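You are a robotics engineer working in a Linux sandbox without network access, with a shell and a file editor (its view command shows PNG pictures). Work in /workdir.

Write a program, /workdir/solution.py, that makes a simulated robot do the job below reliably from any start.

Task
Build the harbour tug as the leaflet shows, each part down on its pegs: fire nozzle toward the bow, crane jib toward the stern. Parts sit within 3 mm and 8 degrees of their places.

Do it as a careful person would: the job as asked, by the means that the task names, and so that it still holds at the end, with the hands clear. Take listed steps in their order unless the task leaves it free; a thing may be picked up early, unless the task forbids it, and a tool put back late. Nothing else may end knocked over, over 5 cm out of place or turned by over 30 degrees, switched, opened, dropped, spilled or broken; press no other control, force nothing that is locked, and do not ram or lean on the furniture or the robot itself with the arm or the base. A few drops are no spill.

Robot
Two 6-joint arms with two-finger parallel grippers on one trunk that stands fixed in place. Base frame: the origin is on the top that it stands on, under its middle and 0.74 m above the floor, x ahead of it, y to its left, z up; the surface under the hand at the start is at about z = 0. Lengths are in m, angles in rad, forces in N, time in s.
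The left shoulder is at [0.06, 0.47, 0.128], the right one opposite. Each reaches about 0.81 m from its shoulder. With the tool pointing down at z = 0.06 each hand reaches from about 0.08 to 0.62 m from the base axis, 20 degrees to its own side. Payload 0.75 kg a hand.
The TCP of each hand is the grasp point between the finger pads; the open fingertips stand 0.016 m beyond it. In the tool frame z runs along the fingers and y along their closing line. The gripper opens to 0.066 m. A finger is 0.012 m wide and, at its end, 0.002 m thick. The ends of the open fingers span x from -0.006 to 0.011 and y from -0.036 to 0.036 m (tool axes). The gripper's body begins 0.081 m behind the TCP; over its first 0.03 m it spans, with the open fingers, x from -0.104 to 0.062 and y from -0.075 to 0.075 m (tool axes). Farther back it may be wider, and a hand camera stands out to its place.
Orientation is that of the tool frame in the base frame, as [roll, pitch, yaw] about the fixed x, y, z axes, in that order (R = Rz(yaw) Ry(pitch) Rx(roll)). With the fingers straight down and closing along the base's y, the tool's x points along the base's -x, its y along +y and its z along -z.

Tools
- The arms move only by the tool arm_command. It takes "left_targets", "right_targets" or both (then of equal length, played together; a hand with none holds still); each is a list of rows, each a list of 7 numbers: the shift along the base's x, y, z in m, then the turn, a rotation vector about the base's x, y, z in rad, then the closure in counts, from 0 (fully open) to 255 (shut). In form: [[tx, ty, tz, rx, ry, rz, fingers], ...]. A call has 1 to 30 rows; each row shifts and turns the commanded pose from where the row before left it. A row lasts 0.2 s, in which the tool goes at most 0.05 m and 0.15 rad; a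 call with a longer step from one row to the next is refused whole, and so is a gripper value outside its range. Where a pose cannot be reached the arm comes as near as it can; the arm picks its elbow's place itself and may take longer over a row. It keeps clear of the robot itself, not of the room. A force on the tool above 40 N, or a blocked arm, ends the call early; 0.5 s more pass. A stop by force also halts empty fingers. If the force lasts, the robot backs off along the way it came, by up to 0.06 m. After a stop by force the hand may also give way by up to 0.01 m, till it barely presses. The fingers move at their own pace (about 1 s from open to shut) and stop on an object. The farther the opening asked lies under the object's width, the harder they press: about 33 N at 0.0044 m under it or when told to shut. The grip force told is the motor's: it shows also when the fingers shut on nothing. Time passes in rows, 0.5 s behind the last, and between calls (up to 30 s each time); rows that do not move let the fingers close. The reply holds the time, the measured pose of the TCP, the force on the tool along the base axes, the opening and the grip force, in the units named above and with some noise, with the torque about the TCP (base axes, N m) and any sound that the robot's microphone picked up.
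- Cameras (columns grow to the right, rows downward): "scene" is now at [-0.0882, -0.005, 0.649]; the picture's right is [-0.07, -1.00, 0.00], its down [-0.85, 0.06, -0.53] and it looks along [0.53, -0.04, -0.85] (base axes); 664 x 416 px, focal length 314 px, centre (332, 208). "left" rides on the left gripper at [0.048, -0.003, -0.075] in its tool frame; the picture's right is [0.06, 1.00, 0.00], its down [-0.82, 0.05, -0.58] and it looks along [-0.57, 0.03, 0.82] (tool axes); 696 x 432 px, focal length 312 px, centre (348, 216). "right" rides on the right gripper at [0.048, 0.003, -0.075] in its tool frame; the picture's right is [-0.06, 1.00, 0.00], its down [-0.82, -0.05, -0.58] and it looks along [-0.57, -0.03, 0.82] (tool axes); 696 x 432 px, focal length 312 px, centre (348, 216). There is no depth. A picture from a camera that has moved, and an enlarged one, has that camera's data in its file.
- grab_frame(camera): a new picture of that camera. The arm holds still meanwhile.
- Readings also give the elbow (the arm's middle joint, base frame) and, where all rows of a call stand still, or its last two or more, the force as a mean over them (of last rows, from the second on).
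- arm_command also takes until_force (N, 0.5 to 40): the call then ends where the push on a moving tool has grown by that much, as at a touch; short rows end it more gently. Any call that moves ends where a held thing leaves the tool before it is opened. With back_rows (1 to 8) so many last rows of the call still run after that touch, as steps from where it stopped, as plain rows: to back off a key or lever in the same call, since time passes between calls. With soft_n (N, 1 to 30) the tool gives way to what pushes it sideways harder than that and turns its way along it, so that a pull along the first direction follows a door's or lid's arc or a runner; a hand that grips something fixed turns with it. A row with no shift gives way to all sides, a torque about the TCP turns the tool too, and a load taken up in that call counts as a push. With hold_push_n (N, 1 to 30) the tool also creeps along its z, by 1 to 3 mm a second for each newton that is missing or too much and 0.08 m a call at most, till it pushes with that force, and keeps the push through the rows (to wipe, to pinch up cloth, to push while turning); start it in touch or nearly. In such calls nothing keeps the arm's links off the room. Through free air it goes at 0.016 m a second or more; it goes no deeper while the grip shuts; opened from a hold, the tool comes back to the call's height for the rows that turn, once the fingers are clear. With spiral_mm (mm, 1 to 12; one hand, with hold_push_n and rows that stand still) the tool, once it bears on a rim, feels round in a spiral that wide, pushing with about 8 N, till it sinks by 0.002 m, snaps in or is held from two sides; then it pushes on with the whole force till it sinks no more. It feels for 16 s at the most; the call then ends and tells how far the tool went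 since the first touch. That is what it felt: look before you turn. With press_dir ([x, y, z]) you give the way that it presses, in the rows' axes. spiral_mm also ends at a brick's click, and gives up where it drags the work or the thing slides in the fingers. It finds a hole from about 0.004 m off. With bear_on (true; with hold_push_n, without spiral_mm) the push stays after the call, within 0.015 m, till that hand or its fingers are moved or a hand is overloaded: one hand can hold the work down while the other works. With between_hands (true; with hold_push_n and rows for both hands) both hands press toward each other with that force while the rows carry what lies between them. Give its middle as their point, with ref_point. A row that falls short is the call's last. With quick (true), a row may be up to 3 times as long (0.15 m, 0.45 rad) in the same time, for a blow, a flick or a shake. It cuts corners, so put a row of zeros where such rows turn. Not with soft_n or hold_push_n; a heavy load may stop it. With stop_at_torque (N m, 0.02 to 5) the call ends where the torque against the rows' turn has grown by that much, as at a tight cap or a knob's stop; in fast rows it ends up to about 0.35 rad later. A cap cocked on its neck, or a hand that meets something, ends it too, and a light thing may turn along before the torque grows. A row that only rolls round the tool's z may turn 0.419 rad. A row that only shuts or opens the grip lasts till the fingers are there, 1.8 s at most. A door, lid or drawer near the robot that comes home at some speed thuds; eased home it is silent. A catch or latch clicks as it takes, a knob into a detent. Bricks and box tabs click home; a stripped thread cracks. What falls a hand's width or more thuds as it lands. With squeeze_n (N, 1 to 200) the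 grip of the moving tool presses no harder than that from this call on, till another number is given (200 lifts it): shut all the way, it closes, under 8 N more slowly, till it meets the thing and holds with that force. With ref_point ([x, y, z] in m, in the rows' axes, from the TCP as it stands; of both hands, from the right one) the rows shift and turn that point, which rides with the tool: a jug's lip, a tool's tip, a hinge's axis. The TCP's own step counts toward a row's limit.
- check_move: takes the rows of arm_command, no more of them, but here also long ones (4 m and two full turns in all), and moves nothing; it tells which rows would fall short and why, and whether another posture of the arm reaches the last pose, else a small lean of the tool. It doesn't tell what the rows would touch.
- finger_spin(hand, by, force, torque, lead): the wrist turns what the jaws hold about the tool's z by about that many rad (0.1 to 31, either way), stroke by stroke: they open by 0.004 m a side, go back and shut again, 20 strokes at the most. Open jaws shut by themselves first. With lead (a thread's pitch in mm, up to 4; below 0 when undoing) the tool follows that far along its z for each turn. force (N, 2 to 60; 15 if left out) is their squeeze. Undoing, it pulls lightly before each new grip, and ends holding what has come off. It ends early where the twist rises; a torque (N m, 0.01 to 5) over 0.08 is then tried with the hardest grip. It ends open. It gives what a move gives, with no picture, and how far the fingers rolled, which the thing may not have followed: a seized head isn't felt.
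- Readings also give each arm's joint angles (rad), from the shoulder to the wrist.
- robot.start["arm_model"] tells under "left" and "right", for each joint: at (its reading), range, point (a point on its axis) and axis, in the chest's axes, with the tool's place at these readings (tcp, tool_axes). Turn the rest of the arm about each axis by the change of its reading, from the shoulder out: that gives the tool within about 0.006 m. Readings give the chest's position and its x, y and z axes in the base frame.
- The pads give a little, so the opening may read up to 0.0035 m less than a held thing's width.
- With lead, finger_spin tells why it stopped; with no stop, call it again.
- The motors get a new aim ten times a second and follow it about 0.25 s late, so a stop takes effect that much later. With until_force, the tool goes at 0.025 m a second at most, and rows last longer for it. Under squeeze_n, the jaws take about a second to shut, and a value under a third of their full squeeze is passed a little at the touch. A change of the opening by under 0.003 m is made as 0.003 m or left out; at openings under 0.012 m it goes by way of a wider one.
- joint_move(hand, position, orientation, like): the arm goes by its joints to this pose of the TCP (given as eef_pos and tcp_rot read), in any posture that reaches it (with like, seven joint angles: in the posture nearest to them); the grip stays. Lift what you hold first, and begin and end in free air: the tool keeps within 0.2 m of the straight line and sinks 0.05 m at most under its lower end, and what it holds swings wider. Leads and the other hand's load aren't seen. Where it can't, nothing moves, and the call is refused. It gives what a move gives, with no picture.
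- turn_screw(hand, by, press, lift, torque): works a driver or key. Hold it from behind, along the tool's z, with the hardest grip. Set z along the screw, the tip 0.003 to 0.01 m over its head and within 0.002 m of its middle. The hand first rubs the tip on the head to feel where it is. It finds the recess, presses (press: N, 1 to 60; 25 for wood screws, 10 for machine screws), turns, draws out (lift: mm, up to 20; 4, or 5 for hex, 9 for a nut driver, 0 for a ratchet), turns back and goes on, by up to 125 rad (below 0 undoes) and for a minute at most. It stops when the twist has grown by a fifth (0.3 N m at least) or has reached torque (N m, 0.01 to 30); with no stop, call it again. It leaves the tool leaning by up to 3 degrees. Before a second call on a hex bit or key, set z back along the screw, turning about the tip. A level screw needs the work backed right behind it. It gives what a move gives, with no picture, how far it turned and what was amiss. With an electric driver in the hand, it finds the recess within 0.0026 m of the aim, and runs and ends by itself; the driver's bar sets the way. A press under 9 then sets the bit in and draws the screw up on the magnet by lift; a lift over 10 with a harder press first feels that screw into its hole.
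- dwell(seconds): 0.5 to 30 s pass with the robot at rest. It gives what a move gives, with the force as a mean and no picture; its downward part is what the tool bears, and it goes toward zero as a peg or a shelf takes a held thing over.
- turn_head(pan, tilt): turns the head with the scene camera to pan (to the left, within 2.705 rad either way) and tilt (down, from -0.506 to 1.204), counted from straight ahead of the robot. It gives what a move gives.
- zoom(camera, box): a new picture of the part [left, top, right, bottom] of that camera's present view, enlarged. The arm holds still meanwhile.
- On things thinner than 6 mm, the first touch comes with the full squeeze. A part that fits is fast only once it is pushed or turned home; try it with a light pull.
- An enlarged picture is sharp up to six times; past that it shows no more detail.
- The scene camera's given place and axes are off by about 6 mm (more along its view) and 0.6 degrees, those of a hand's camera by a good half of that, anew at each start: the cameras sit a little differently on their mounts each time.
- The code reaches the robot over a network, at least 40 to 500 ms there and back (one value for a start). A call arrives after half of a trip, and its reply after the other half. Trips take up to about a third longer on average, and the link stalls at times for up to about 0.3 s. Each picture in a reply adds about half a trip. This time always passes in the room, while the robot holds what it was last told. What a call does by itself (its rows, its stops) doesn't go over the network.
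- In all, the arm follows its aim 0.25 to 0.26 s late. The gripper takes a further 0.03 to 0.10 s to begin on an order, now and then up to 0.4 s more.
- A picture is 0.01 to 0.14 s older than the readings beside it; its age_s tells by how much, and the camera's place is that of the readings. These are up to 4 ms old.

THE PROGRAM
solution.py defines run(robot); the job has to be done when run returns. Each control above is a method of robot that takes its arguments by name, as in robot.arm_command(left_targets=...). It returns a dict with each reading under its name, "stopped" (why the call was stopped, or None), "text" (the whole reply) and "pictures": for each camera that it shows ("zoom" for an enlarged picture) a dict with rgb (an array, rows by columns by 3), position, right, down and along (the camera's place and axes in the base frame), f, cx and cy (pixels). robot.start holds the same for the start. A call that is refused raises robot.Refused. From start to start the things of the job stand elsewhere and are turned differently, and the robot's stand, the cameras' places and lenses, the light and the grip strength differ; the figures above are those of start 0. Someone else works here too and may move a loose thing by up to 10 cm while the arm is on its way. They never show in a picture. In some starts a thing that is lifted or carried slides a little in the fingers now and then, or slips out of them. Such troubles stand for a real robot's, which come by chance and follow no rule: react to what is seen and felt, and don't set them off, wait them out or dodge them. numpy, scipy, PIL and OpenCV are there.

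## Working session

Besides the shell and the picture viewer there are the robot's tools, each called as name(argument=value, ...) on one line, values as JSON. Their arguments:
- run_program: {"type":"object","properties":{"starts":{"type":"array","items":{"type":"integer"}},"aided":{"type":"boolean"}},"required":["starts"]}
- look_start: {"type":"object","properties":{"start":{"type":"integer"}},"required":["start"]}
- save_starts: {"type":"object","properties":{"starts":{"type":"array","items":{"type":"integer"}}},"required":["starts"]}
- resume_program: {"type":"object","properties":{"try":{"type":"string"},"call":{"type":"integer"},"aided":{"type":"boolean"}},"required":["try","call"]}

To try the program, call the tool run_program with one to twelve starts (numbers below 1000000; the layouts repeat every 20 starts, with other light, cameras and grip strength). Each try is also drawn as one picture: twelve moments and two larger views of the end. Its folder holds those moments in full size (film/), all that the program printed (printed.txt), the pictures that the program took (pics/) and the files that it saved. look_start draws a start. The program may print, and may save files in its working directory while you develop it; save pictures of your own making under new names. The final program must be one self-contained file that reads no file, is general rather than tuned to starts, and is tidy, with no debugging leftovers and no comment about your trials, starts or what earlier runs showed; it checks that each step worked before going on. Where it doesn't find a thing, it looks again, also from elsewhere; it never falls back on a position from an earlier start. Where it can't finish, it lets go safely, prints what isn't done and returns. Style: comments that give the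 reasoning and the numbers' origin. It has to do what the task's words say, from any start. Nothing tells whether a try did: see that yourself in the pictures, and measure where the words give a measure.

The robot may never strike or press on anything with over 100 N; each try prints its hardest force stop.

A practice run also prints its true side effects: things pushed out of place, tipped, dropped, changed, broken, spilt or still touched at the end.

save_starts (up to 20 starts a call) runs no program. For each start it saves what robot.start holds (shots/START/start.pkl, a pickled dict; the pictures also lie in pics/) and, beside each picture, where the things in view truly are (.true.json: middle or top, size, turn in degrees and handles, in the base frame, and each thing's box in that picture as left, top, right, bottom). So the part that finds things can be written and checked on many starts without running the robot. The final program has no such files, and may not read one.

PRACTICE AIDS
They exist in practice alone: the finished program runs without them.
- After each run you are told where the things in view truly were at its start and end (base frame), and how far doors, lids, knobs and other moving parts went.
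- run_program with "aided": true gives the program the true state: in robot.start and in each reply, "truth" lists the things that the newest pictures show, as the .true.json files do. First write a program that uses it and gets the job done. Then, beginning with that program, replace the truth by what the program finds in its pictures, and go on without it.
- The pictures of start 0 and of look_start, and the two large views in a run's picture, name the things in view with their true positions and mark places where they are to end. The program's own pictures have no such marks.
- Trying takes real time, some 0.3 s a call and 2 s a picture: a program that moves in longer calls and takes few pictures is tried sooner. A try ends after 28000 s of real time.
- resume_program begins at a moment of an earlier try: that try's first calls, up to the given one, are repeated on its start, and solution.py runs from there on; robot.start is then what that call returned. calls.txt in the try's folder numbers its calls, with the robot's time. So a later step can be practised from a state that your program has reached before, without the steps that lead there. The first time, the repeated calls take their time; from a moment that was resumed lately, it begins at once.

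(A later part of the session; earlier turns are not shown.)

```bash
cd /workdir; sed -n 1020,1520p final.py
```

```text
        return cv2.remap(share, pixels[None].astype(np.float32), None, cv2.INTER_LINEAR)[0] > 0.12

# --------------------------------------------------------------------------
# The arms.
# --------------------------------------------------------------------------

DOWN = np.diag([-1.0, 1.0, -1.0, 1.0])
UPPER_ARM, FOREARM, HAND = 305.8, 300.0, 199.7    # from robot.start["arm_model"]
LINK_RADIUS = 42
FULL_GAP = 65.9


class Mishap(Exception):
    """Something didn't go as planned; the step is tried again from what is seen."""


class Impasse(Mishap):
    """A mishap that another try is unlikely to mend."""


class Eye:
    """A camera: `name` is the robot's word for it, `camera` its true pose."""

    def shoot(self):
        self.wide = Picture(self.robot.grab_frame(camera=self.name)["pictures"][self.name])
        return self.wide

    def zoom(self, points, border=1.15):
        """A picture that is enlarged to these points (true frame)."""
        return self.enlarge(self.wide.box_round(carry(inverse(self.camera), points), border))

    def enlarge(self, box):
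        return Picture(self.robot.zoom(camera=self.name, box=box)["pictures"]["zoom"])

    def mosaic(self, points, times):
        """One picture, so many times enlarged, of those tiles that show some of the points."""
        pixels = self.shoot().project(carry(inverse(self.camera), points))
        pixels = pixels[self.wide.inside(pixels)]
        tile = self.wide.size // times
        first = np.minimum(pixels.min(0), self.wide.size - tile * (np.ptp(pixels, axis=0) // tile + 1)).clip(min=0) // 1
        corners = first + tile * np.unique((pixels - first) // tile, axis=0)
        return stitch(self.wide, [self.enlarge([*corner, *corner + tile]) for corner in corners.tolist()])

    def covers(self):
        """What is always in this camera's view, as (shape, pose in its frame)."""
        return []


class Arm(Eye):
    """One arm, moved by poses in the true frame, with its hand camera."""

    # The opening in mm at these closures.
    CLOSURES = (255, 200, 160, 120, 80, 40, 0)
    GAPS = (0, 14, 25, 35.1, 44.9, 56.2, FULL_GAP)

    # Pictures to search are enlarged so many times, and reach so far.
    TIMES, RANGE = 2, 480

    # How far a joint stops short for its friction, as measured in free air,
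    # and the least move that is asked of it (rad).
    FRICTION = np.array([1.7, 12.3, 7.2, 1.5, 3.3, 2.0]) * 1e-3
    LEAST = np.array([1, 1, 1, 0.7, 0.7, 4]) * 1e-3

    def __init__(self, robot, side):
        self.robot, self.name = robot, side
        self.sign = 1 if side == "left" else -1
        self.shoulder = np.array([60.0, 470.0 * self.sign, 128.0])
        # At rest, the hand is out of the head's view and the other hand's way.
        self.rest = upright(280, 420 * self.sign, 330) @ DOWN
        self.take(robot.start)
        self.wide = Picture(robot.start["pictures"][side])
        self.lens = inverse(self.forward(self.joints)) @ self.wide.read
        self.mount, self.knows_mount = self.lens, False
        self.errors = np.zeros(12)
        self.aim = self.forward(self.joints)
        self.closure = 0
        self.free, self.adrift = False, True
        self.load, self.load_quality = None, 0
        self.travel, self.bias = np.zeros(6), np.zeros(6)
        # How far a joint's command leads it at rest, friction apart; it is learned further.
        self.sag = np.array([0.5, -16.8, -11.5, 0, 3, 0]) * 1e-3

    def take(self, reply):
        """Takes this arm's readings from a reply."""
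        turn = Rotation.from_euler("xyz", reply[self.name + "_tcp_rot"]).as_matrix()
        self.joints = self.solve(pose(1000 * np.array(reply[self.name + "_eef_pos"]), turn))
        self.posture = list(reply[self.name + "_joint angles"])
        self.gap = 1000 * reply[self.name + "_opening"]
        self.stopped = reply["stopped"] or ("out of reach" if "out of reach" in reply["text"] else None)
        self.text = reply["text"]

    def forward(self, q):
        """The tool's pose at waist, shoulder, elbow, forearm, wrist and roll angles."""
        upper = rotation((0, 0, q[0])) @ rotation((0, q[1], 0))
        fore = upper @ rotation((0, q[2], 0))
        hand = fore @ rotation((0, 0, q[3])) @ rotation((0, q[4], 0)) @ rotation((0, 0, q[5]))
        return pose(self.shoulder + UPPER_ARM * upper[:, 2] + FOREARM * fore[:, 2] + HAND * hand[:, 2], hand)

    def solve(self, T):
        """The joint angles for a pose, elbow up; a bend of 0 means out of reach."""
        wrist = T[:3, 3] - HAND * T[:3, 2] - self.shoulder
        waist = math.atan2(wrist[1], wrist[0])
        bend = math.acos(np.clip((wrist @ wrist - UPPER_ARM ** 2 - FOREARM ** 2) / (2 * UPPER_ARM * FOREARM), -1, 1))
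        lean = (math.atan2(math.hypot(*wrist[:2]), wrist[2])
                - math.atan2(FOREARM * math.sin(bend), UPPER_ARM + FOREARM * math.cos(bend)))
        R = (rotation((0, 0, waist)) @ rotation((0, lean + bend, 0))).T @ T[:3, :3]
        return np.array([waist, lean, bend, math.atan2(R[1, 2], R[0, 2]),
                         math.acos(np.clip(R[2, 2], -1, 1)), math.atan2(R[2, 1], -R[2, 0])])

    def true_pose(self, joints, errors=None):
        """Where the tool truly is: each joint reads off by a constant, and so does the tool."""
        errors = self.errors if errors is None else errors
        return self.forward(joints + errors[:6]) @ twist(errors[6:])

    def joints_for(self, T):
        return self.solve(T @ inverse(twist(self.errors[6:]))) - self.errors[:6]

    @property
    def tool(self):
        return self.true_pose(self.joints)

    @property
    def camera(self):
        return self.tool @ self.mount

    @staticmethod
    def in_range(q, spare=0.07):
        """Whether the joints keep so many rad from their ends, and the arm from being straight or folded."""
        return (0.2 + 3 * spare < q[2] < 2.96 - 3 * spare and abs(q[0]) < 2.8 - spare and abs(q[3]) < 1.4 - spare
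                and 0.23 + spare < q[4] < 2.19 - spare and abs(q[5]) < 3.04 - spare)

    def reaches(self, T):
        return self.in_range(self.joints_for(T))

    def strain(self, T):
        """The cost of working at a pose: a nearly straight or folded arm is less exact."""
        bend = self.joints_for(T)[2]
        return 4 * (bend - np.clip(bend, 1.1, 2.3)) ** 2 if self.reaches(T) else math.inf

    def eased(self, T, pull):
        """The pose drawn up to `pull` mm toward the middle of the arm's reach, and on till it is in reach.

        There the wrist is 340 mm out, which keeps the elbow ahead of the
        shoulder, or less where that would be over 545 mm from the shoulder.
        """
        wrist = T[:3, 3] - HAND * T[:3, 2] - self.shoulder
        middle = math.sqrt(np.clip(545 ** 2 - wrist[2] ** 2, 200 ** 2, 340 ** 2))
        for most in range(pull, pull + 300, 10):
            drawn = pose(unit(wrist * (1, 1, 0)) * np.clip(middle - math.hypot(*wrist[:2]), -most, most)) @ T
            if self.reaches(drawn):
                break
        return drawn

    def parked_at(self, T):
        return np.linalg.norm(T[:3, 3] - self.rest[:3, 3]) < 40

    def path(self, start, goal, pace):
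        """Joint angles along a way that swings round the shoulder, a pace (mm) apart."""
        a, b = (self.forward(q)[:3, 3] - self.shoulder for q in (start, goal))
        swing = wrap(math.atan2(b[1], b[0]) - math.atan2(a[1], a[0]))
        count = max(1, math.ceil(max(np.linalg.norm(b - a) / pace, abs(swing) * 400 / pace,
                                     np.abs(goal - start)[3:].max() / 0.13)))
        steps = []
        for share in np.arange(1, count) / count:
            T = self.forward(start + share * (goal - start))
            radius = (1 - share) * math.hypot(*a[:2]) + share * math.hypot(*b[:2])
            angle = math.atan2(a[1], a[0]) + share * swing
            T[:3, 3] = self.shoulder + (radius * math.cos(angle), radius * math.sin(angle), a[2] + share * (b[2] - a[2]))
            steps.append(self.solve(T))
        return steps + [goal]

    def leads(self, q):
        """How far each command leads its joint when that goes down, and up.

        The shoulder's friction grows with the reach, as its load does.
        """
        leads = self.sag + np.outer((-1, 1), self.FRICTION)
        leads[:, 1] -= np.array([7.3e-5, 1.4e-5]) * (UPPER_ARM * math.sin(q[1]) + FOREARM * math.sin(q[1] + q[2]) - 420)
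        return leads

    def learn_lag(self):
        """Takes up how far the last move in free air left the joints behind their command.

        The sag drifts with the posture. Of what it leaves, three quarters carry over to the next move.
        """
        lag, joints = self.solve(self.aim) - self.joints, np.arange(6)
        way = (self.travel > 0).astype(int)
        miss = np.clip(lag - self.leads(self.joints)[way, joints], -0.02, 0.02)
        self.sag += 0.3 * miss * (np.abs(self.travel) > 0.02)
        low, high = off = lag - self.leads(self.joints)
        self.bias = np.where(self.travel != 0, 0.75 * off[way, joints], np.clip(self.bias, high, low))
        self.travel = np.zeros(6)

    def steps(self, poses, pace):
        steps = [self.joints]
        for T in poses:
            steps += self.path(steps[-1], self.joints_for(T), pace)
        return steps[1:]

    def move(self, *poses, pace=35, gap=None, touch=False):
        """Moves through the poses; with `touch`, the last may lie beyond a surface."""
        if gap is not None:
            self.closure = self.closure_for(gap)
        self.follow(self.steps(poses, pace), touch)

    def follow(self, steps, touch):
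        """Leads the joints through these angles, each by its friction in the way that it goes.

        What the last move was off by holds for some 100 mm of way.
        """
        if self.free:
            self.learn_lag()
        q, lag, aims = self.joints, self.solve(self.aim) - self.joints, []
        for step in steps:
            change = np.where(np.abs(step - q) * len(steps) ** 0.5 > self.LEAST, step - q, 0)
            self.bias *= math.exp(-np.linalg.norm(change[:3]) * 400 / 100)
            self.travel = np.where(self.travel * change >= 0, self.travel + change, change)
            low, high = self.leads(step) + self.bias
            lag = np.where(change == 0, np.clip(lag, low, high), np.where(change > 0, high, low))
            aims.append(self.forward(step + lag))
            q = step
        self.free = False
        if touch:
            self.travel = np.zeros(6)
        self.send(aims)
        self.free = not touch

    def send(self, aims, rest=2):
        """Sends the rows that lead through these commanded poses, then rests."""
        rows = []
        for T in aims:
            step = self.row(self.aim, T)
            parts = math.ceil(max(np.linalg.norm(step[:3]) / 0.049, np.linalg.norm(step[3:]) / 0.149, 1))
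            rows += [(step / parts).tolist() + [self.closure]] * parts
            self.aim = T
        rows += [[0.0] * 6 + [self.closure]] * rest
        for first in range(0, len(rows), 30):
            self.take(self.robot.arm_command(**{self.name + "_targets": rows[first:first + 30]}))
            if self.stopped:
                # The robot has set its command to where the arm stands.
                self.aim, self.adrift, self.travel = self.forward(self.joints), True, np.zeros(6)
                raise Mishap(f"the {self.name} arm was stopped: {self.stopped}")

    def anchor(self):
        """Sets the commanded pose outright, a little above the hand, where it isn't known."""
        aim = self.eased(raised(self.forward(self.joints), 10), 0)
        self.take(self.robot.joint_move(
            hand=self.name, position=(aim[:3, 3] / 1000).tolist(),
            orientation=Rotation.from_matrix(aim[:3, :3]).as_euler("xyz").tolist(),
            like=self.posture))
        self.aim, self.adrift, self.free = aim, False, False

    def closure_for(self, gap):
        return round(np.interp(gap, self.GAPS, self.CLOSURES))

    def grip(self, gap):
        self.closure = self.closure_for(gap)
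        self.send([], rest=3)

    def covers(self, loaded=True):
        view = inverse(self.mount)
        load = [(SHAPES[self.load.name], view @ self.load.pose)] if self.load and loaded else []
        return [(Shape(finger_pieces(self.gap, FINGER)), view)] + load

    def find_fingers(self):
        """Finds where the camera truly sits from the open fingers in its picture."""
        shape, guess = fingertips(self.gap), inverse(self.lens)
        pictures = [self.shoot(), self.zoom(carry(self.tool, shape.corners[shape.corners[:, 2] > 0]), 1.7)]
        # The camera is off by about 3 mm and 0.3 degrees.
        shift = adjoint(self.lens)
        start = slide(shape, self.wide, [guess], 11, 0.4)[0][1]
        fit = Fit(shape, pictures, guess, shift @ spread(3, 0.3) @ shift.T, start=start, rough=2.0)
        if fit.quality > 0.55:
            self.mount = inverse(fit.T)
        return fit.quality > 0.55

    def refusals(self, poses, gap, alone=False):
        """Asks the robot about a way through these poses, as it keeps clear of itself.

        Gives the rows that would fall short, counted back from the last one.
        With `alone`, the other arm will have left by then.
        """
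        steps = self.steps(poses, 35)
        aims = [self.aim] + [self.forward(q) for q in steps[::-math.ceil(len(steps) / 30)][::-1]]
        rows = [self.row(a, b).tolist() + [self.closure_for(gap)] for a, b in zip(aims, aims[1:])]
        answer = self.robot.check_move(**{self.name + "_targets": rows})["text"]
        short = re.search(r"fall short: row ([\d, ]+)", answer)
        if not short or alone and "other arm" in answer:
            return []
        return [len(rows) - int(row) for row in short[1].split(",")]

    def admits(self, T, gap):
        """Whether the robot lets the hand work at a pose. It objects up to 225 mm from its own body."""
        near = min(np.linalg.norm(T[:2, 3] - self.shoulder[:2]), np.linalg.norm(T[:2, 3])) < 230
        return not near or 0 not in self.refusals([self.eased(raised(T, 130), 60), T], gap, alone=True)

    @staticmethod
    def row(a, b):
        return np.append((b[:3, 3] - a[:3, 3]) / 1000, rotation_vector(b[:3, :3] @ a[:3, :3].T))

    def bones(self, T):
        """The upper arm's bend, the elbow and the wrist at a pose.

        The upper arm runs 300 mm straight, 0.197 rad behind its line to the elbow.
        """
        waist, lean, bend = self.joints_for(T)[:3]
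        outward = np.array([math.cos(waist), math.sin(waist), 0])
        back, upper, fore = (math.sin(a) * outward + math.cos(a) * UP for a in (lean - 0.197, lean, lean + bend))
        return self.shoulder + np.array([300 * back, UPPER_ARM * upper, UPPER_ARM * upper + FOREARM * fore])

    def body(self):
        """The links and the hand as they stand, each as (shape, pose)."""
        joints = [self.shoulder, *self.bones(self.tool)]
        links = [lathe("black", [(LINK_RADIUS, 0), (LINK_RADIUS, np.linalg.norm(b - a))], a, b - a, 8)
                 for a, b in zip(joints, joints[1:])]
        return [(Shape(links), np.eye(4)), (hand(round(self.gap)), self.tool)]


class Head(Eye):
    """The scene camera."""

    name = "scene"
    TIMES, RANGE = 4, 1200

    def __init__(self, robot):
        self.robot = robot
        self.wide = Picture(robot.start["pictures"]["scene"])
        self.errors = np.zeros(6)

    @property
    def camera(self):
        return self.wide.read @ twist(self.errors)

    def turn(self, pan):
        self.robot.turn_head(pan=pan, tilt=0.95)
        self.shoot()


class Gauge:
    """A Kalman filter that uses the hull as a gauge for both arms and the head.

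    Each sight of the hull tells where it stands and how far the joints and
    cameras read off.
    """

    def __init__(self, left, right, head):
        self.state = np.zeros(34)
        left.errors, right.errors, head.errors, self.place = np.split(self.state, [12, 24, 30])
        self.place[2] = DECK_HEIGHT
        arm = [1.2 * DEG] * 3 + [2.5 * DEG] * 3 + [1.0] * 3 + [0.3 * DEG] * 3
        self.doubt = np.diag(np.array(arm + arm + [5, 5, 8] + [0.6 * DEG] * 3 + [0, 0, 0.1, 0]) ** 2)

    @property
    def hull(self):
        return upright(*self.place)

    def loosen(self, mm, degrees):
        """Allows for the hull having been pushed about this much."""
        for k, sigma in ((30, mm), (31, mm), (33, degrees * DEG)):
            self.doubt[k, k] += sigma ** 2

    def expect(self, eye, slack):
        """The hull's pose in a camera's frame, its covariance and its slopes to the state.

        The slack (mm) is what constant errors don't explain of the camera's place.
        """
        guess = inverse(eye.camera) @ self.hull
        slopes = np.zeros((6, len(self.state)))
        for k in range(len(self.state)):
            self.state[k] += 1e-4
            slopes[:, k] = untwist(inverse(guess) @ inverse(eye.camera) @ self.hull) / 1e-4
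            self.state[k] -= 1e-4
        shift = adjoint(inverse(guess))
        return guess, slopes @ self.doubt @ slopes.T + shift @ spread(slack, slack / 3) @ shift.T, slopes

    def learn(self, expected, fit):
        guess, doubt, slopes = expected
        gain = self.doubt @ slopes.T @ np.linalg.inv(doubt)
        self.state += gain @ untwist(inverse(guess) @ fit.T)
        self.doubt -= gain @ (doubt - fit.doubt) @ gain.T



# --------------------------------------------------------------------------
# The room: what stands where, and the ways of a hand through it.
# --------------------------------------------------------------------------

@dataclasses.dataclass(eq=False)
class Part:
    """A loose part. Its pose is in the true frame, or in the tool's while it is held.

    `quality` is that of its best sighting; with 0 it only counts as an obstacle.
    """

    name: str
    pose: np.ndarray
    quality: float = 1

    @property
    def middle(self):
        return carry(self.pose, SHAPES[self.name].middle)

    def meets(self, other):
        """Whether two parts are in the same place, as far as a sighting from afar can tell."""
        return np.linalg.norm((self.middle - other.middle)[:2]) < 12


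class Room:
    """What is known of the things on the table, in the true frame."""

    def __init__(self, gauge, arms):
        self.gauge, self.arms = gauge, arms
        # Until they are seen, the leaflets and the wall count as close by.
        self.cards = [upright(435, y, 0) for y in (-630, -210, 210, 630)]
        self.wall = -585
        self.loose = []
        self.built = {}    # for each step that is done, its part's pose on the hull

    def tug(self):
        """The deck's pegs and rail with all that is built in, as one shape."""
        pieces = HULL_PEGS + [(paint, carry(seat, rings)) for step, seat in self.built.items()
                              for paint, rings in SHAPES[step.name].pieces]
        return Shape(pieces + [RAIL], solids=len(pieces))

    def seat(self, step):
        """Where on the hull a step's part belongs."""
        return self.built.get(STEP_OF.get(step.support), np.eye(4)) @ pose(step.place)

    def fixtures(self):
        """All but the loose parts, as (shape, pose, the mm by which it may be off)."""
        hull = self.gauge.hull
        return [(HULL_BODY, hull, 0), (HULL, hull, 0), (ROBOT_BODY, np.eye(4), 3),
                *[(CARD, T, 5) for T in self.cards],
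                *[(SHAPES[step.name], hull @ seat, 0) for step, seat in self.built.items()]]

    def things(self, but=None):
        return self.fixtures() + [(SHAPES[part.name], part.pose, 1.5) for part in self.loose if part is not but]

    def space_round(self, points, radii, but=None):
        """The least distance from these balls to any thing, or 40 if it is more."""
        least = min(40, np.min(points[:, 1] - radii) - self.wall - 8)
        low, high = (points - radii[:, None]).min(0), (points + radii[:, None]).max(0)
        for shape, T, margin in self.things(but):
            middle = carry(T, shape.middle)
            if np.linalg.norm(middle - middle.clip(low, high)) < shape.radius + margin + max(least, 0):
                local = carry(inverse(T), points)
                near = (np.abs(local - shape.middle) - (shape.high - shape.middle)).max(1) - radii < least + margin
                if near.any():
                    least = min(least, np.min(shape.distance(local[near]) - radii[near]) - margin)
        return least

    def clearance(self, arm, T, gap, load=None, but=None):
        """How far the arm and its load keep from everything, with the tool at a pose.

        A point of the hand needs more room the farther it lies from the
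        fingertips, as the hand's lean is only known to a few degrees.
        """
        cloud = hand_cloud(round(gap))
        points, radii = carry(T, cloud), 0.05 * (TIP_REACH - cloud[:, 2])
        # A part may be seen up to 5 mm too low, and is gripped where it is seen.
        over_table = np.min(points[:, 2] - radii) + 5
        if load:
            points = np.vstack([points, carry(T @ load.pose, SHAPES[load.name].cloud)])
            radii = np.append(radii, np.zeros(len(points) - len(radii)))
        bend, elbow, wrist = arm.bones(T)
        links = np.vstack([bend, np.linspace(elbow, wrist, 10)])
        return min(over_table, self.space_round(points, radii, but),
                   self.space_round(links, np.full(len(links), LINK_RADIUS), but))

    def route(self, arm, goal, gap):
        """Poses that lead up, across and down to the goal, no higher than need be."""
        space = functools.partial(self.clearance, arm, gap=gap, load=arm.load)
        ends = np.array([arm.tool, goal])
        at_ends = np.array([space(T) for T in ends])
        low, high = sorted(ends[:, 2, 3])
        heights = [low + lift for lift in (30, 70, 120, 180) if low + lift < high - 20]
        heights += [high + lift for lift in (0, 20, 40, 70, 110, 160, 220)]
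        # A moving hand strays by up to 10 mm. Where it starts or ends closer to
        # something, it must gain room as it moves sideways. Ways are graded by that.
        berths, slacks, gains = np.array([(20, 2, 0.5), (10, 4, 0.5), (10, 4, 0.1)]).T
        best, best_grade = None, len(berths)
        for height, pull in sorted(itertools.product(heights, (0, 60, 140)), key=sum):
            way = [arm.eased(raised(T, max(0, height - T[2, 3])), pull) for T in ends] + [goal]
            steps = arm.steps(way, 14)
            meets = (np.arange(len(berths)) < best_grade) & all(arm.in_range(q, 0) for q in steps[3:])
            for q in steps[::5] + steps:
                if meets.any():
                    T = arm.true_pose(q)
                    gone = np.linalg.norm((ends - T)[:, :2, 3], axis=1)
                    meets &= space(T) >= np.minimum(berths, np.min(at_ends + np.outer(gains, gone), 1) - slacks)
            if meets.any():
                best, best_grade = way, meets.argmax()
            if best_grade == 0:
                break
        return best

    def go(self, arm, goal, gap=None, then=()):
        """Takes the arm to the goal, unless there is no way there and to the poses after it."""
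        for other in self.arms:
            if other is not arm and not arm.parked_at(goal):
                self.park(other)
```

```bash
cd /workdir; sed -n 1520,1970p final.py
```

```text
                self.park(other)
        way = self.route(arm, goal, max(arm.gap, gap or 0))
        if way is None or arm.refusals(way + list(then), gap or arm.gap):
            return False
        # Each leg is a call of its own, as the arm would cut the corners.
        for T in way:
            if T is goal or apart(arm.tool, T, 8, 4):
                arm.move(T, gap=gap)
        return True

    def park(self, arm):
        if not arm.parked_at(arm.tool) and not self.go(arm, arm.rest):
            raise Mishap(f"the {arm.name} arm has no way back to its rest")

    def park_both(self):
        for arm in self.arms:
            self.park(arm)


# --------------------------------------------------------------------------
# Planning: which hand takes a part, and how. A cost of 1 is that of a hand
# which leans by 30 degrees.
# --------------------------------------------------------------------------

LOOK = pose((0, 0, -58))    # from a grip back to where the hand looks; it clears the mast
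HOVER = 32                  # from this high the camera sees the peg past a small part
TO_TAKE, TO_LEAVE = 10, 7   # the fingers open by so much more than a part's width

# `tool` is the tool's pose in the part's frame, `shut` the same once the fingers have squared the part.
Hold = collections.namedtuple("Hold", "tool width cost shut", defaults=[None])
Pick = collections.namedtuple("Pick", "cost arm part turn hold direct")


def by_cost(option):
    return option[0]


def grip_pose(height, yaw, lean, aside=0, skew=0, cant=0):
    """The tool's pose with its fingertips so high on a part, and so far aside of its middle.

    The hand turns (in degrees) about the pads' middle, 4 mm behind the 10 mm wide tips.
    """
    height += 4 * abs(math.cos(lean * DEG)) + 5 * abs(math.sin(lean * DEG))
    pads = upright(0, 0, height, yaw * DEG) @ upright(aside, 0, 0, skew * DEG)
    return pads @ pose(turn=rotation((cant * DEG, 0, 0)) @ rotation((0, lean * DEG, 0))) @ DOWN @ inverse(PADS)


def lean_of(tool):
    return math.atan2(tool[2, 0], -tool[2, 2])


def overlean(lean):
    """How far a lean goes beyond those at which the hand's camera or its box meet the table."""
    return lean - np.clip(lean, -48 * DEG, 38 * DEG)


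def sides(name):
    """The yaws of a hand that closes along a part's axes, each with the part's width that way."""
    return [(90 * quarter, GRIPS[name][2 - quarter % 2]) for quarter in range(4 if name in ONE_WAY else 2)]


@functools.lru_cache(maxsize=None)
def holds(name):
    """The ways to hold a part squarely by two faces."""
    return [Hold(grip_pose(GRIPS[name][0], yaw, lean), width, (lean / 30) ** 2 + width / 100)
            for yaw, width in sides(name) if width for lean in (0, 15, -15, 30, -30, 42, -42)]


@functools.lru_cache(maxsize=None)
def pinches(name):
    """Last resorts: holds askew for a part in a tight place, and from the side or below for a fallen one.

    The fingers turn the part as they shut, or else hold it by two corners.
    """
    shape, low, found = SHAPES[name], GRIPS[name][0], []
    leans, skews = (0, 10, -10, 20, -20, 30, -30, 38, -38, 48), range(-45, 46, 15)
    askew = itertools.product((low, low + 3), leans, [0], skews, range(-16, 17, 8))
    by_an_end = itertools.product((low, low + 4), leans, BOTH, skews, [0])
    fallen = itertools.product({0, 2, low + 3}, [*range(48, 181, 6), *range(-48, -180, -6)], [0], [0], [0])
    for (height, lean, end, skew, cant), (yaw, square) in itertools.product([*askew, *by_an_end, *fallen], sides(name)):
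        height += ((square or 0) + TO_TAKE) / 2 * abs(math.sin(cant * DEG))
        aside = end * min(20, shape.pieces[0][1][0, :, yaw // 90 % 2].max() - 3)
        tool = grip_pose(height, yaw, lean, aside, skew, cant)
        x, y, z = carry(inverse(tool), shape.cloud).T
        # A finger widens by 0.28 mm a side for each mm from its tip.
        between = (z < TIP_REACH + 2) & (np.abs(x - TIP_X) < 8 + 0.28 * (TIP_REACH - z))
        width = 2 * np.abs(y[between]).max(initial=0)
        if width + TO_LEAVE < FULL_GAP and height + 3 < shape.high[2]:
            cost = (2 + abs(lean) / 20 + abs(overlean(lean_of(tool))) / (6 * DEG) + abs(skew) / 15 + abs(cant) / 5
                    + abs(end) + abs(height - low) / 10 + abs(width - (square or 0)) / 5)
            found.append(Hold(tool, width, cost, grip_pose(height, yaw, lean, aside)))
    return sorted(found, key=lambda hold: hold.cost)


class Planner:
    def __init__(self, room):
        self.room = room
        self.mishaps = collections.Counter()

    def cost(self, arm, poses, gap, but=None):
        """What it costs to work at the first pose, coming by way of the others."""
        if not all(arm.reaches(T) for T in poses):
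            return math.inf
        space = min(self.room.clearance(arm, T, gap, but=but) for T in poses)
        if space <= 0 or not arm.admits(poses[0], gap):
            return math.inf
        return arm.strain(poses[0]) + max(0, 2.5 - space)

    def on_table(self, arm, T, hold, but=None):
        return self.cost(arm, [T, T @ pose((0, 0, -25)), T @ LOOK], hold.width + TO_TAKE, but)

    def seatings(self, arm, step, tool, width, but=None):
        """The turns with which a held part can be set on its pegs, as (cost, turn), best first.

        The fingertips may come down to the deck: they are tried 2 mm higher.
        """
        seat = self.room.gauge.hull @ self.room.seat(step)
        found = [(self.cost(arm, [raised(seat @ turn @ tool, h) for h in (2, 15, HOVER)], width + TO_LEAVE - 2, but), turn)
                 for turn in turns(step.name)]
        return sorted((item for item in found if item[0] < math.inf), key=by_cost)

    def finishes(self, step, but=None):
        """The hands and holds with which a step can be done, as (cost, arm, hold), best first."""
        found = [(cost + hold.cost, arm, hold) for arm in self.room.arms for hold in holds(step.name)
                 for cost, _ in self.seatings(arm, step, hold.tool, hold.width, but)[:1]]
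        if not found:
            raise Impasse(f"no hand can reach the place of the {step.name}")
        return sorted(found, key=by_cost)

    def choices(self, parts, finishes):
        """The picks for a step, best first. One that isn't direct needs a stopover, which costs about 4."""
        name, relay = parts[0].name, 4 + finishes[0][0]
        ways = [(*finish, True) for finish in finishes]
        ways += [(relay + hold.cost, arm, hold, False) for hold in holds(name) + pinches(name) for arm in self.room.arms]
        picks = []
        for least, arm, hold, direct in sorted(ways, key=by_cost):
            while picks and picks[0].cost <= least:
                yield picks.pop(0)
            for part, turn in itertools.product(parts, turns(name)):
                cost = least + self.on_table(arm, part.pose @ turn @ hold.tool, hold, part)
                if cost < math.inf:
                    cost += self.mishaps[name, arm.name, hold.width, hold.cost]
                    picks = sorted([*picks, Pick(cost, arm, part, turn, hold, direct)], key=by_cost)
        yield from picks

    def blame(self, pick):
        """Makes a hold that went wrong dearer, so that the next try is another."""
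        self.mishaps[pick.part.name, pick.arm.name, pick.hold.width, pick.hold.cost] += 1

    def stopovers(self, arm, finishes):
        """Tool poses that set the held part on the table for one of the finishes, best first.

        It is stood as upright as the hand can lean. If it may then fall back
        on its side, the place is chosen for a better grip on it there.
        """
        name, tool = arm.load.name, inverse(arm.load.pose)
        shape, tilt = SHAPES[name], overlean(lean_of(tool))
        stance, lying = (pose(turn=rotation(-angle * tool[:3, 1])) for angle in (tilt, math.copysign(math.pi / 2, tilt)))
        stance, lying = (raised(T, -carry(T, shape.corners)[:, 2].min()) for T in (stance, lying))
        if not stands(stance):
            laid = [hold._replace(tool=lying @ turn @ hold.tool) for hold in pinches(name) for turn in turns(name)]
            finishes = [(hold.cost, other, hold) for hold in laid for other in self.room.arms
                        if abs(hold.tool[2, 1]) < 0.1 and abs(overlean(lean_of(hold.tool))) < DEG] or finishes
        hold, options = Hold(stance @ tool, arm.gap + 1, 0), []
        for spot in grid(range(90, 500, 30), range(-300, 301, 30), 0):
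            if self.room.space_round(spot[None] + (0, 0, 8), np.zeros(1)) > 28:
                for place in (upright(*spot, yaw) for yaw in np.arange(12) * math.pi / 6):
                    strain = arm.strain(place @ hold.tool)
                    if strain < math.inf:
                        cost, other, after = min(((more + other.strain(place @ after.tool), other, after)
                                                  for more, other, after in finishes[:8]), key=by_cost)
                        options.append((strain + cost, place, other, after))
        # Tight places are kept for last, and so are those that need another stopover.
        kept = []
        for _, place, other, after in sorted(options, key=by_cost):
            if len(kept) < 60 and self.room.space_round(carry(place, shape.cloud), np.zeros(len(shape.cloud))) > 20:
                T, later = place @ hold.tool, place @ after.tool
                cost = self.on_table(arm, T, hold)
                if cost < math.inf:
                    cost += min(10, self.on_table(other, later, after))
                    if cost < arm.strain(T) + min(9, other.strain(later)) + 0.1:
                        yield T
                    else:
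                        kept.append((cost, T))
        yield from (T for _, T in sorted(kept, key=by_cost))

# --------------------------------------------------------------------------
# Looking: for the hull, for loose parts, and at what a hand is doing.
# --------------------------------------------------------------------------

class Lookout:
    PANS = (0.3, -0.45)    # between them, the head sees the whole table
    SURE = 0.5             # the least quality of a fit that is believed
    PLAIN = 0.68           # and of one that leaves no doubt which side of a part is up

    def __init__(self, room, head):
        self.room, self.gauge, self.head = room, room.gauge, head
        self.lost_hull = False
        self.phantoms = []    # parts that were sighted, but weren't there at a close look

    def covers(self, eye, things):
        """What a camera has before it, as (shape, pose in its frame)."""
        return eye.covers() + [(shape, inverse(eye.camera) @ T) for shape, T, *_ in things]

    def tug(self, eye, pictures, things=()):
        """Fits the tug to pictures, a wide one first, and lets the gauge learn. Gives its pose."""
        shape, covers = self.room.tug(), self.covers(eye, things)
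        # An unusual posture may put the camera 3 mm off, and the hull may have been pushed.
        # In dim light even the right fit is poor; it counts once a wide search finds no better.
        for slack, least in ((0.3, 0.55), (1.5, 0.47)):
            expected = guess, doubt, _ = self.gauge.expect(eye, slack)
            start, reach = guess, 2.5 * math.sqrt(np.trace(doubt[:3, :3]))
            if reach > 3:
                swing = math.ceil(2.5 * math.sqrt(doubt[5, 5]) / DEG)
                poses = [guess @ upright(0, 0, 0, yaw * DEG) for yaw in range(-swing, swing + 1)]
                starts = [T for _, T, _ in slide(shape, pictures[0], poses, min(reach, 60), 1.0, covers)[:3]]
                # From one start, a fit may catch the rail but the wrong sides of the pegs.
                start = max((Fit(shape, pictures[:1], guess, doubt, covers, T, rough)
                             for T in [guess, *starts] for rough in (2, 6)), key=by_quality).T
            fit = Fit(shape, pictures, guess, doubt, covers, start)
            miss = untwist(inverse(guess) @ fit.T)
            # A fit that is six standard deviations off has caught on something else.
            if fit.quality > least and miss @ np.linalg.solve(doubt, miss) < 6 ** 2:
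                self.gauge.learn(expected, fit)
                self.lost_hull = False
                return eye.camera @ fit.T
            self.gauge.loosen(8, 3)
        self.lost_hull = True
        raise Mishap(f"the {eye.name} camera doesn't find the tug")

    def find_hull(self):
        """Finds the hull anew with the head."""
        head, known = self.head, self.gauge.place.copy()
        self.room.park_both()
        for pan in (-0.1, *self.PANS):
            head.turn(pan)
            poses = [self.gauge.hull, *scan_for_hull(head.wide, head.camera)]
            # The hull's edges score 0.55 or more in its place, and under 0.45 elsewhere.
            scores = [slide(self.room.tug(), head.wide, [inverse(head.camera) @ T @ upright(0, 0, 0, yaw * DEG)
                                                         for yaw in range(-4, 5, 2)], 20, 1.0)[0][0] for T in poses]
            hull = poses[np.argmax(scores)]
            if max(scores) > 0.4:
                self.gauge.place[:] = *hull[:3, 3], yaw_of(hull)
                self.gauge.loosen(8, 3)
                with contextlib.suppress(Mishap):
                    self.tug(head, [head.wide, head.zoom(carry(hull, HULL.corners))])
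                    return
                self.gauge.place[:] = known
        raise Mishap("the hull is not to be seen")

    def calibrate(self, arm):
        """Looks at the hull from five postures that are as unlike as can be."""
        arm.grip(FULL_GAP)
        views = []
        for back, lean, roll, along in itertools.product((150, 80), (0, 25), (0, 1.4, -1.4, 2.6, -2.6), (0, -70, 70, -130, 130)):
            target = carry(self.gauge.hull, (along, 0, 0))
            heading = math.atan2(*(target - arm.shoulder)[1::-1])
            T = upright(*target, heading) @ twist((0, 0, 0, 0, -lean * DEG, 0)) @ upright(0, 0, back, roll) @ DOWN
            # As yet, the fingertips may be 25 mm from where they are read.
            if arm.strain(T) < 1 and self.room.clearance(arm, T, FULL_GAP) > 30:
                views.append(T)
        joints = np.array([arm.joints_for(T) for T in views]).reshape(-1, 6) * (2, 2, 2, 1, 1, 0.4)
        unlike, seen = np.full(len(views), math.inf), 0
        for _ in range(min(len(views), 9)):
            k = unlike.argmax()
            unlike = np.minimum(unlike, np.linalg.norm(joints - joints[k], axis=1))
            if seen < 5 and self.room.go(arm, views[k]):
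                arm.knows_mount = arm.knows_mount or arm.find_fingers()
                with contextlib.suppress(Mishap):
                    if arm.knows_mount:
                        self.tug(arm, [arm.shoot()])
                        seen += 1
        if seen < 3:
            raise Mishap(f"the {arm.name} hand gets too few views of the hull")

    def find_furniture(self):
        """Finds the leaflets and the wall; what isn't found keeps its cautious place."""
        self.room.park_both()
        cards = []
        for pan in self.PANS:
            self.head.turn(pan)
            cards += scan_for_cards(self.head.wide, self.head.camera)
        self.room.cards = self.room.cards if len(cards) < 2 else []
        for _, card in sorted(cards, key=lambda item: -item[0]):
            if all(abs(card[1, 3] - other[1, 3]) > 0.9 * CARD_WIDTH for other in self.room.cards):
                self.room.cards.append(card)
        y, score = scan_for_wall(self.head.wide, self.head.camera)
        if score > 0.6:
            self.room.wall = y

    def wanted(self):
        return collections.Counter(step.name for step in LEAFLET if step not in self.room.built)

    def candidates(self, name):
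        """The loose parts of a name that were seen best, no more than are yet to be built in."""
        parts = [part for part in self.room.loose if part.name == name and part.quality]
        return sorted(parts, key=by_quality, reverse=True)[:self.wanted()[name]]

    def missing(self):
        """The names of the parts that are yet to be built in and whose place isn't known."""
        return [name for name, count in self.wanted().items() if len(self.candidates(name)) < count]

    def distrust(self, part):
        """Has a part looked for anew; what has twice proved wrong is passed over."""
        part.quality = 0
        self.phantoms.append(part)

    def in_view(self, eye, camera, points):
        """Which points a camera at this pose would see well, with a part's room round them."""
        seen = carry(inverse(camera), points)
        things = self.room.fixtures() + [thing for arm in self.room.arms if arm is not eye for thing in arm.body()]
        shown = eye.wide.inside(eye.wide.project(seen), 25) & (np.linalg.norm(seen, axis=1) < eye.RANGE)
        covers = eye.covers() + [(shape, inverse(camera) @ T) for shape, T, *_ in things]
        shown[shown] = ~hidden_by(covers, seen[shown], 6)
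        return shown

    def survey(self, eye, cells, unseen, fallen):
        """Searches the unseen cells that a camera has in view, and marks them as seen."""
        shown = self.in_view(eye, eye.camera, cells) & (unseen > 0)
        if not shown.any():
            return
        points = (cells[shown, None] + grid((-40, 0, 40), (-40, 0, 40), 0)).reshape(-1, 3)
        things = self.room.fixtures() + [thing for arm in self.room.arms if arm is not eye for thing in arm.body()]
        picture = eye.mosaic(points, eye.TIMES)
        survey = Survey(picture, eye.camera, self.covers(eye, things))
        self.register(survey.parts(self.wanted()))
        # A keener search takes long, so it is kept for the last few.
        if len(self.missing()) <= 3:
            self.register(survey.parts(self.missing(), faint=True, fallen=fallen))
        # Where something shows that wasn't made out, a closer look is worth more.
        unseen[shown] *= np.where(survey.unexplained(cells[shown]), 3 if eye is self.head else 0.2, 0)

    def register(self, sightings):
        """Takes up what a camera has sighted. Of two parts in one place, the better seen is kept."""
        for sighting in sightings:
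            part = Part(sighting.name, sighting.pose, sighting.quality)
            rivals = [other for other in self.room.loose if other.meets(part)]
            printed = any(CARD.distance(carry(inverse(card), [part.middle]))[0] < 0 for card in self.room.cards)
            disproved = sum(other.name == part.name and other.meets(part) for other in self.phantoms) >= 2
            outdone = any(other.name != part.name and other.quality > part.quality for other in rivals)
            if not (printed or disproved or outdone):
                part.quality = max(other.quality for other in [part, *rivals])
                self.room.loose = [other for other in self.room.loose if other not in rivals] + [part]

    def search(self, near=None):
        """Looks for the missing parts: with the head, then with the hands where it can't see.

        One that was lost `near` a place may have fallen over. The others are
        taken to stand, as things of other jobs may look like a part's side.
        """
        room, fallen = self.room, near is not None
        cells = grid(*(range(low + 20, high, 20) for low, high in zip(*TABLE)), 10)
        cells = cells[cells[:, 1] > room.wall]
        # Someone may have moved a part by 100 mm; a dropped one may roll on.
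        for radius in (math.inf,) if near is None else (150, math.inf):
            unseen = 1.0 * (np.linalg.norm((cells - (0 if near is None else near))[:, :2], axis=1) < radius)
            for arm in room.arms:
                if radius < math.inf and not arm.parked_at(arm.tool):
                    self.survey(arm, cells, unseen, fallen)
            for pan in self.PANS:
                if self.missing():
                    room.park_both()
                    self.head.turn(pan)
                    self.survey(self.head, cells, unseen, fallen)
            views = self.vantages(cells) if self.missing() else []
            for _ in range(12):
                if not self.missing():
                    return
                arm, T, shown = view = max(views, key=lambda view: unseen @ view[2])
                if unseen @ shown < 1:
                    break
                views = [other for other in views if other is not view]
                if room.go(arm, T, FULL_GAP):
                    self.survey(arm, cells, unseen, fallen)
        # It may have been the close looks that were wrong.
        self.phantoms.clear()

    def vantages(self, cells):
        """Poses from which a hand may search, as (arm, pose, the cells that it would see)."""
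        views = []
        for arm, heading, reach, roll in itertools.product(self.room.arms, range(-125, 126, 25), (200, 340, 480), (0, 1.4, -1.4, 2.8)):
            T = upright(*arm.shoulder[:2], 0, heading * DEG) @ upright(reach, 0, 210, roll) @ DOWN
            if arm.reaches(T) and self.room.clearance(arm, T, FULL_GAP) > 22:
                views.append((arm, T, self.in_view(arm, T @ arm.mount, cells)))
        return views

    def measure(self, arm, picture, part, T):
        """The fit of a loose part that is expected at a pose (true frame)."""
        poses = [inverse(arm.camera) @ swivelled(T, yaw * DEG) for yaw in (0, -3, 3, -6, 6)]
        return locate(SHAPES[part.name], picture, poses, level_spread(T, (8, 8, 2.5), (0.8, 0.8, 10)), 12,
                      self.covers(arm, self.room.things(part)))

    def loose_part(self, arm, part):
        """Measures a part from close by, and its neighbours. Says whether it is there."""
        wide = arm.shoot()
        round_part = SHAPES[part.name].corners[:, None] + grid((-12, 12), (-12, 12), 0)
        zoom = arm.zoom(carry(part.pose, round_part.reshape(-1, 3)), 1)
        fit = self.measure(arm, zoom, part, part.pose)
        if fit.quality < self.PLAIN or not stands(part.pose):
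            survey = Survey(wide, arm.camera, self.covers(arm, self.room.things(part)))
            for stance in stances(part.name):
                sighting = survey.sight(part.name, stance, part.middle[:2], 20)
                other = self.measure(arm, zoom, part, sighting.pose) if sighting.quality > self.SURE else fit
                if other.quality > max(fit.quality + 0.06, 0.62):
                    fit = other
        if fit.quality < self.SURE:
            self.room.loose.remove(part)
            self.distrust(part)
            return False
        part.pose = arm.camera @ fit.T
        for other in self.room.loose:
            if other is not part and np.linalg.norm(other.middle - part.middle) < 130:
                fit = self.measure(arm, wide, other, other.pose)
                if fit.quality > self.SURE:
                    other.pose = arm.camera @ fit.T
        return True

    def load(self, arm, picture=None):
        """Measures how a part sits in the fingers.

        It is looked for where it was. If it fits worse there than it did, it
        may have slid or swung between the pads, or else be held askew.
        """
        shape, held = SHAPES[arm.load.name], arm.load.pose
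        view, covers, into_part = inverse(arm.mount), arm.covers(loaded=False), adjoint(inverse(held) @ PADS)
        snug, swung, askew = (into_part @ doubt @ into_part.T for doubt in (
            spread((0.7, 0.4, 0.7), (0.8, 1.5, 1)), spread((8, 0.5, 8), (1.5, 10, 2)), spread(6, 10)))
        picture = picture or arm.zoom(carry(arm.tool @ held, shape.corners), 1.5)
        fit = locate(shape, picture, [view @ held], snug, 1, covers)
        # The fingers may catch a tall part again, far above their first hold.
        shifts = [depth * unit(PADS[:3, 3] - arm.mount[:3, 3]) for depth in (-5, 0, 5, 10)]
        shifts += [-drop * held[:3, 2] for drop in np.arange(12, shape.high[2] - 5, 6)]
        for swings, yaws, doubt in ((range(-70, 71, 5), [0], swung), ((0, -12, 12), range(-60, 61, 6), askew)):
            if fit.quality > max(self.SURE, arm.load_quality - 0.08):
                break
            poses = [view @ PADS @ twist((0, 0, 0, 0, swing * DEG, 0)) @ inverse(PADS)
                     @ pose(shift) @ held @ upright(0, 0, 0, yaw * DEG)
                     for shift, swing, yaw in itertools.product(shifts, swings, yaws)]
            rough = locate(shape, arm.shoot(), poses, doubt, 20, covers).T
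            close = Fit(shape, [arm.zoom(carry(arm.camera @ rough, shape.corners), 1.5)], rough, doubt, covers)
            if close.quality > fit.quality + 0.04:
                fit = close
        if fit.quality < self.SURE:
            raise Mishap(f"the {arm.load.name} is not to be seen in the fingers")
        arm.load.pose, arm.load_quality = arm.mount @ fit.T, fit.quality

    def seat(self, arm, step, pictures, things=()):
        """Where a step's part belongs (true frame), from a wide and a close picture."""
        self.gauge.loosen(0.5, 0.2)
        hull = self.tug(arm, pictures, things)
        if step.support != "hull":
```

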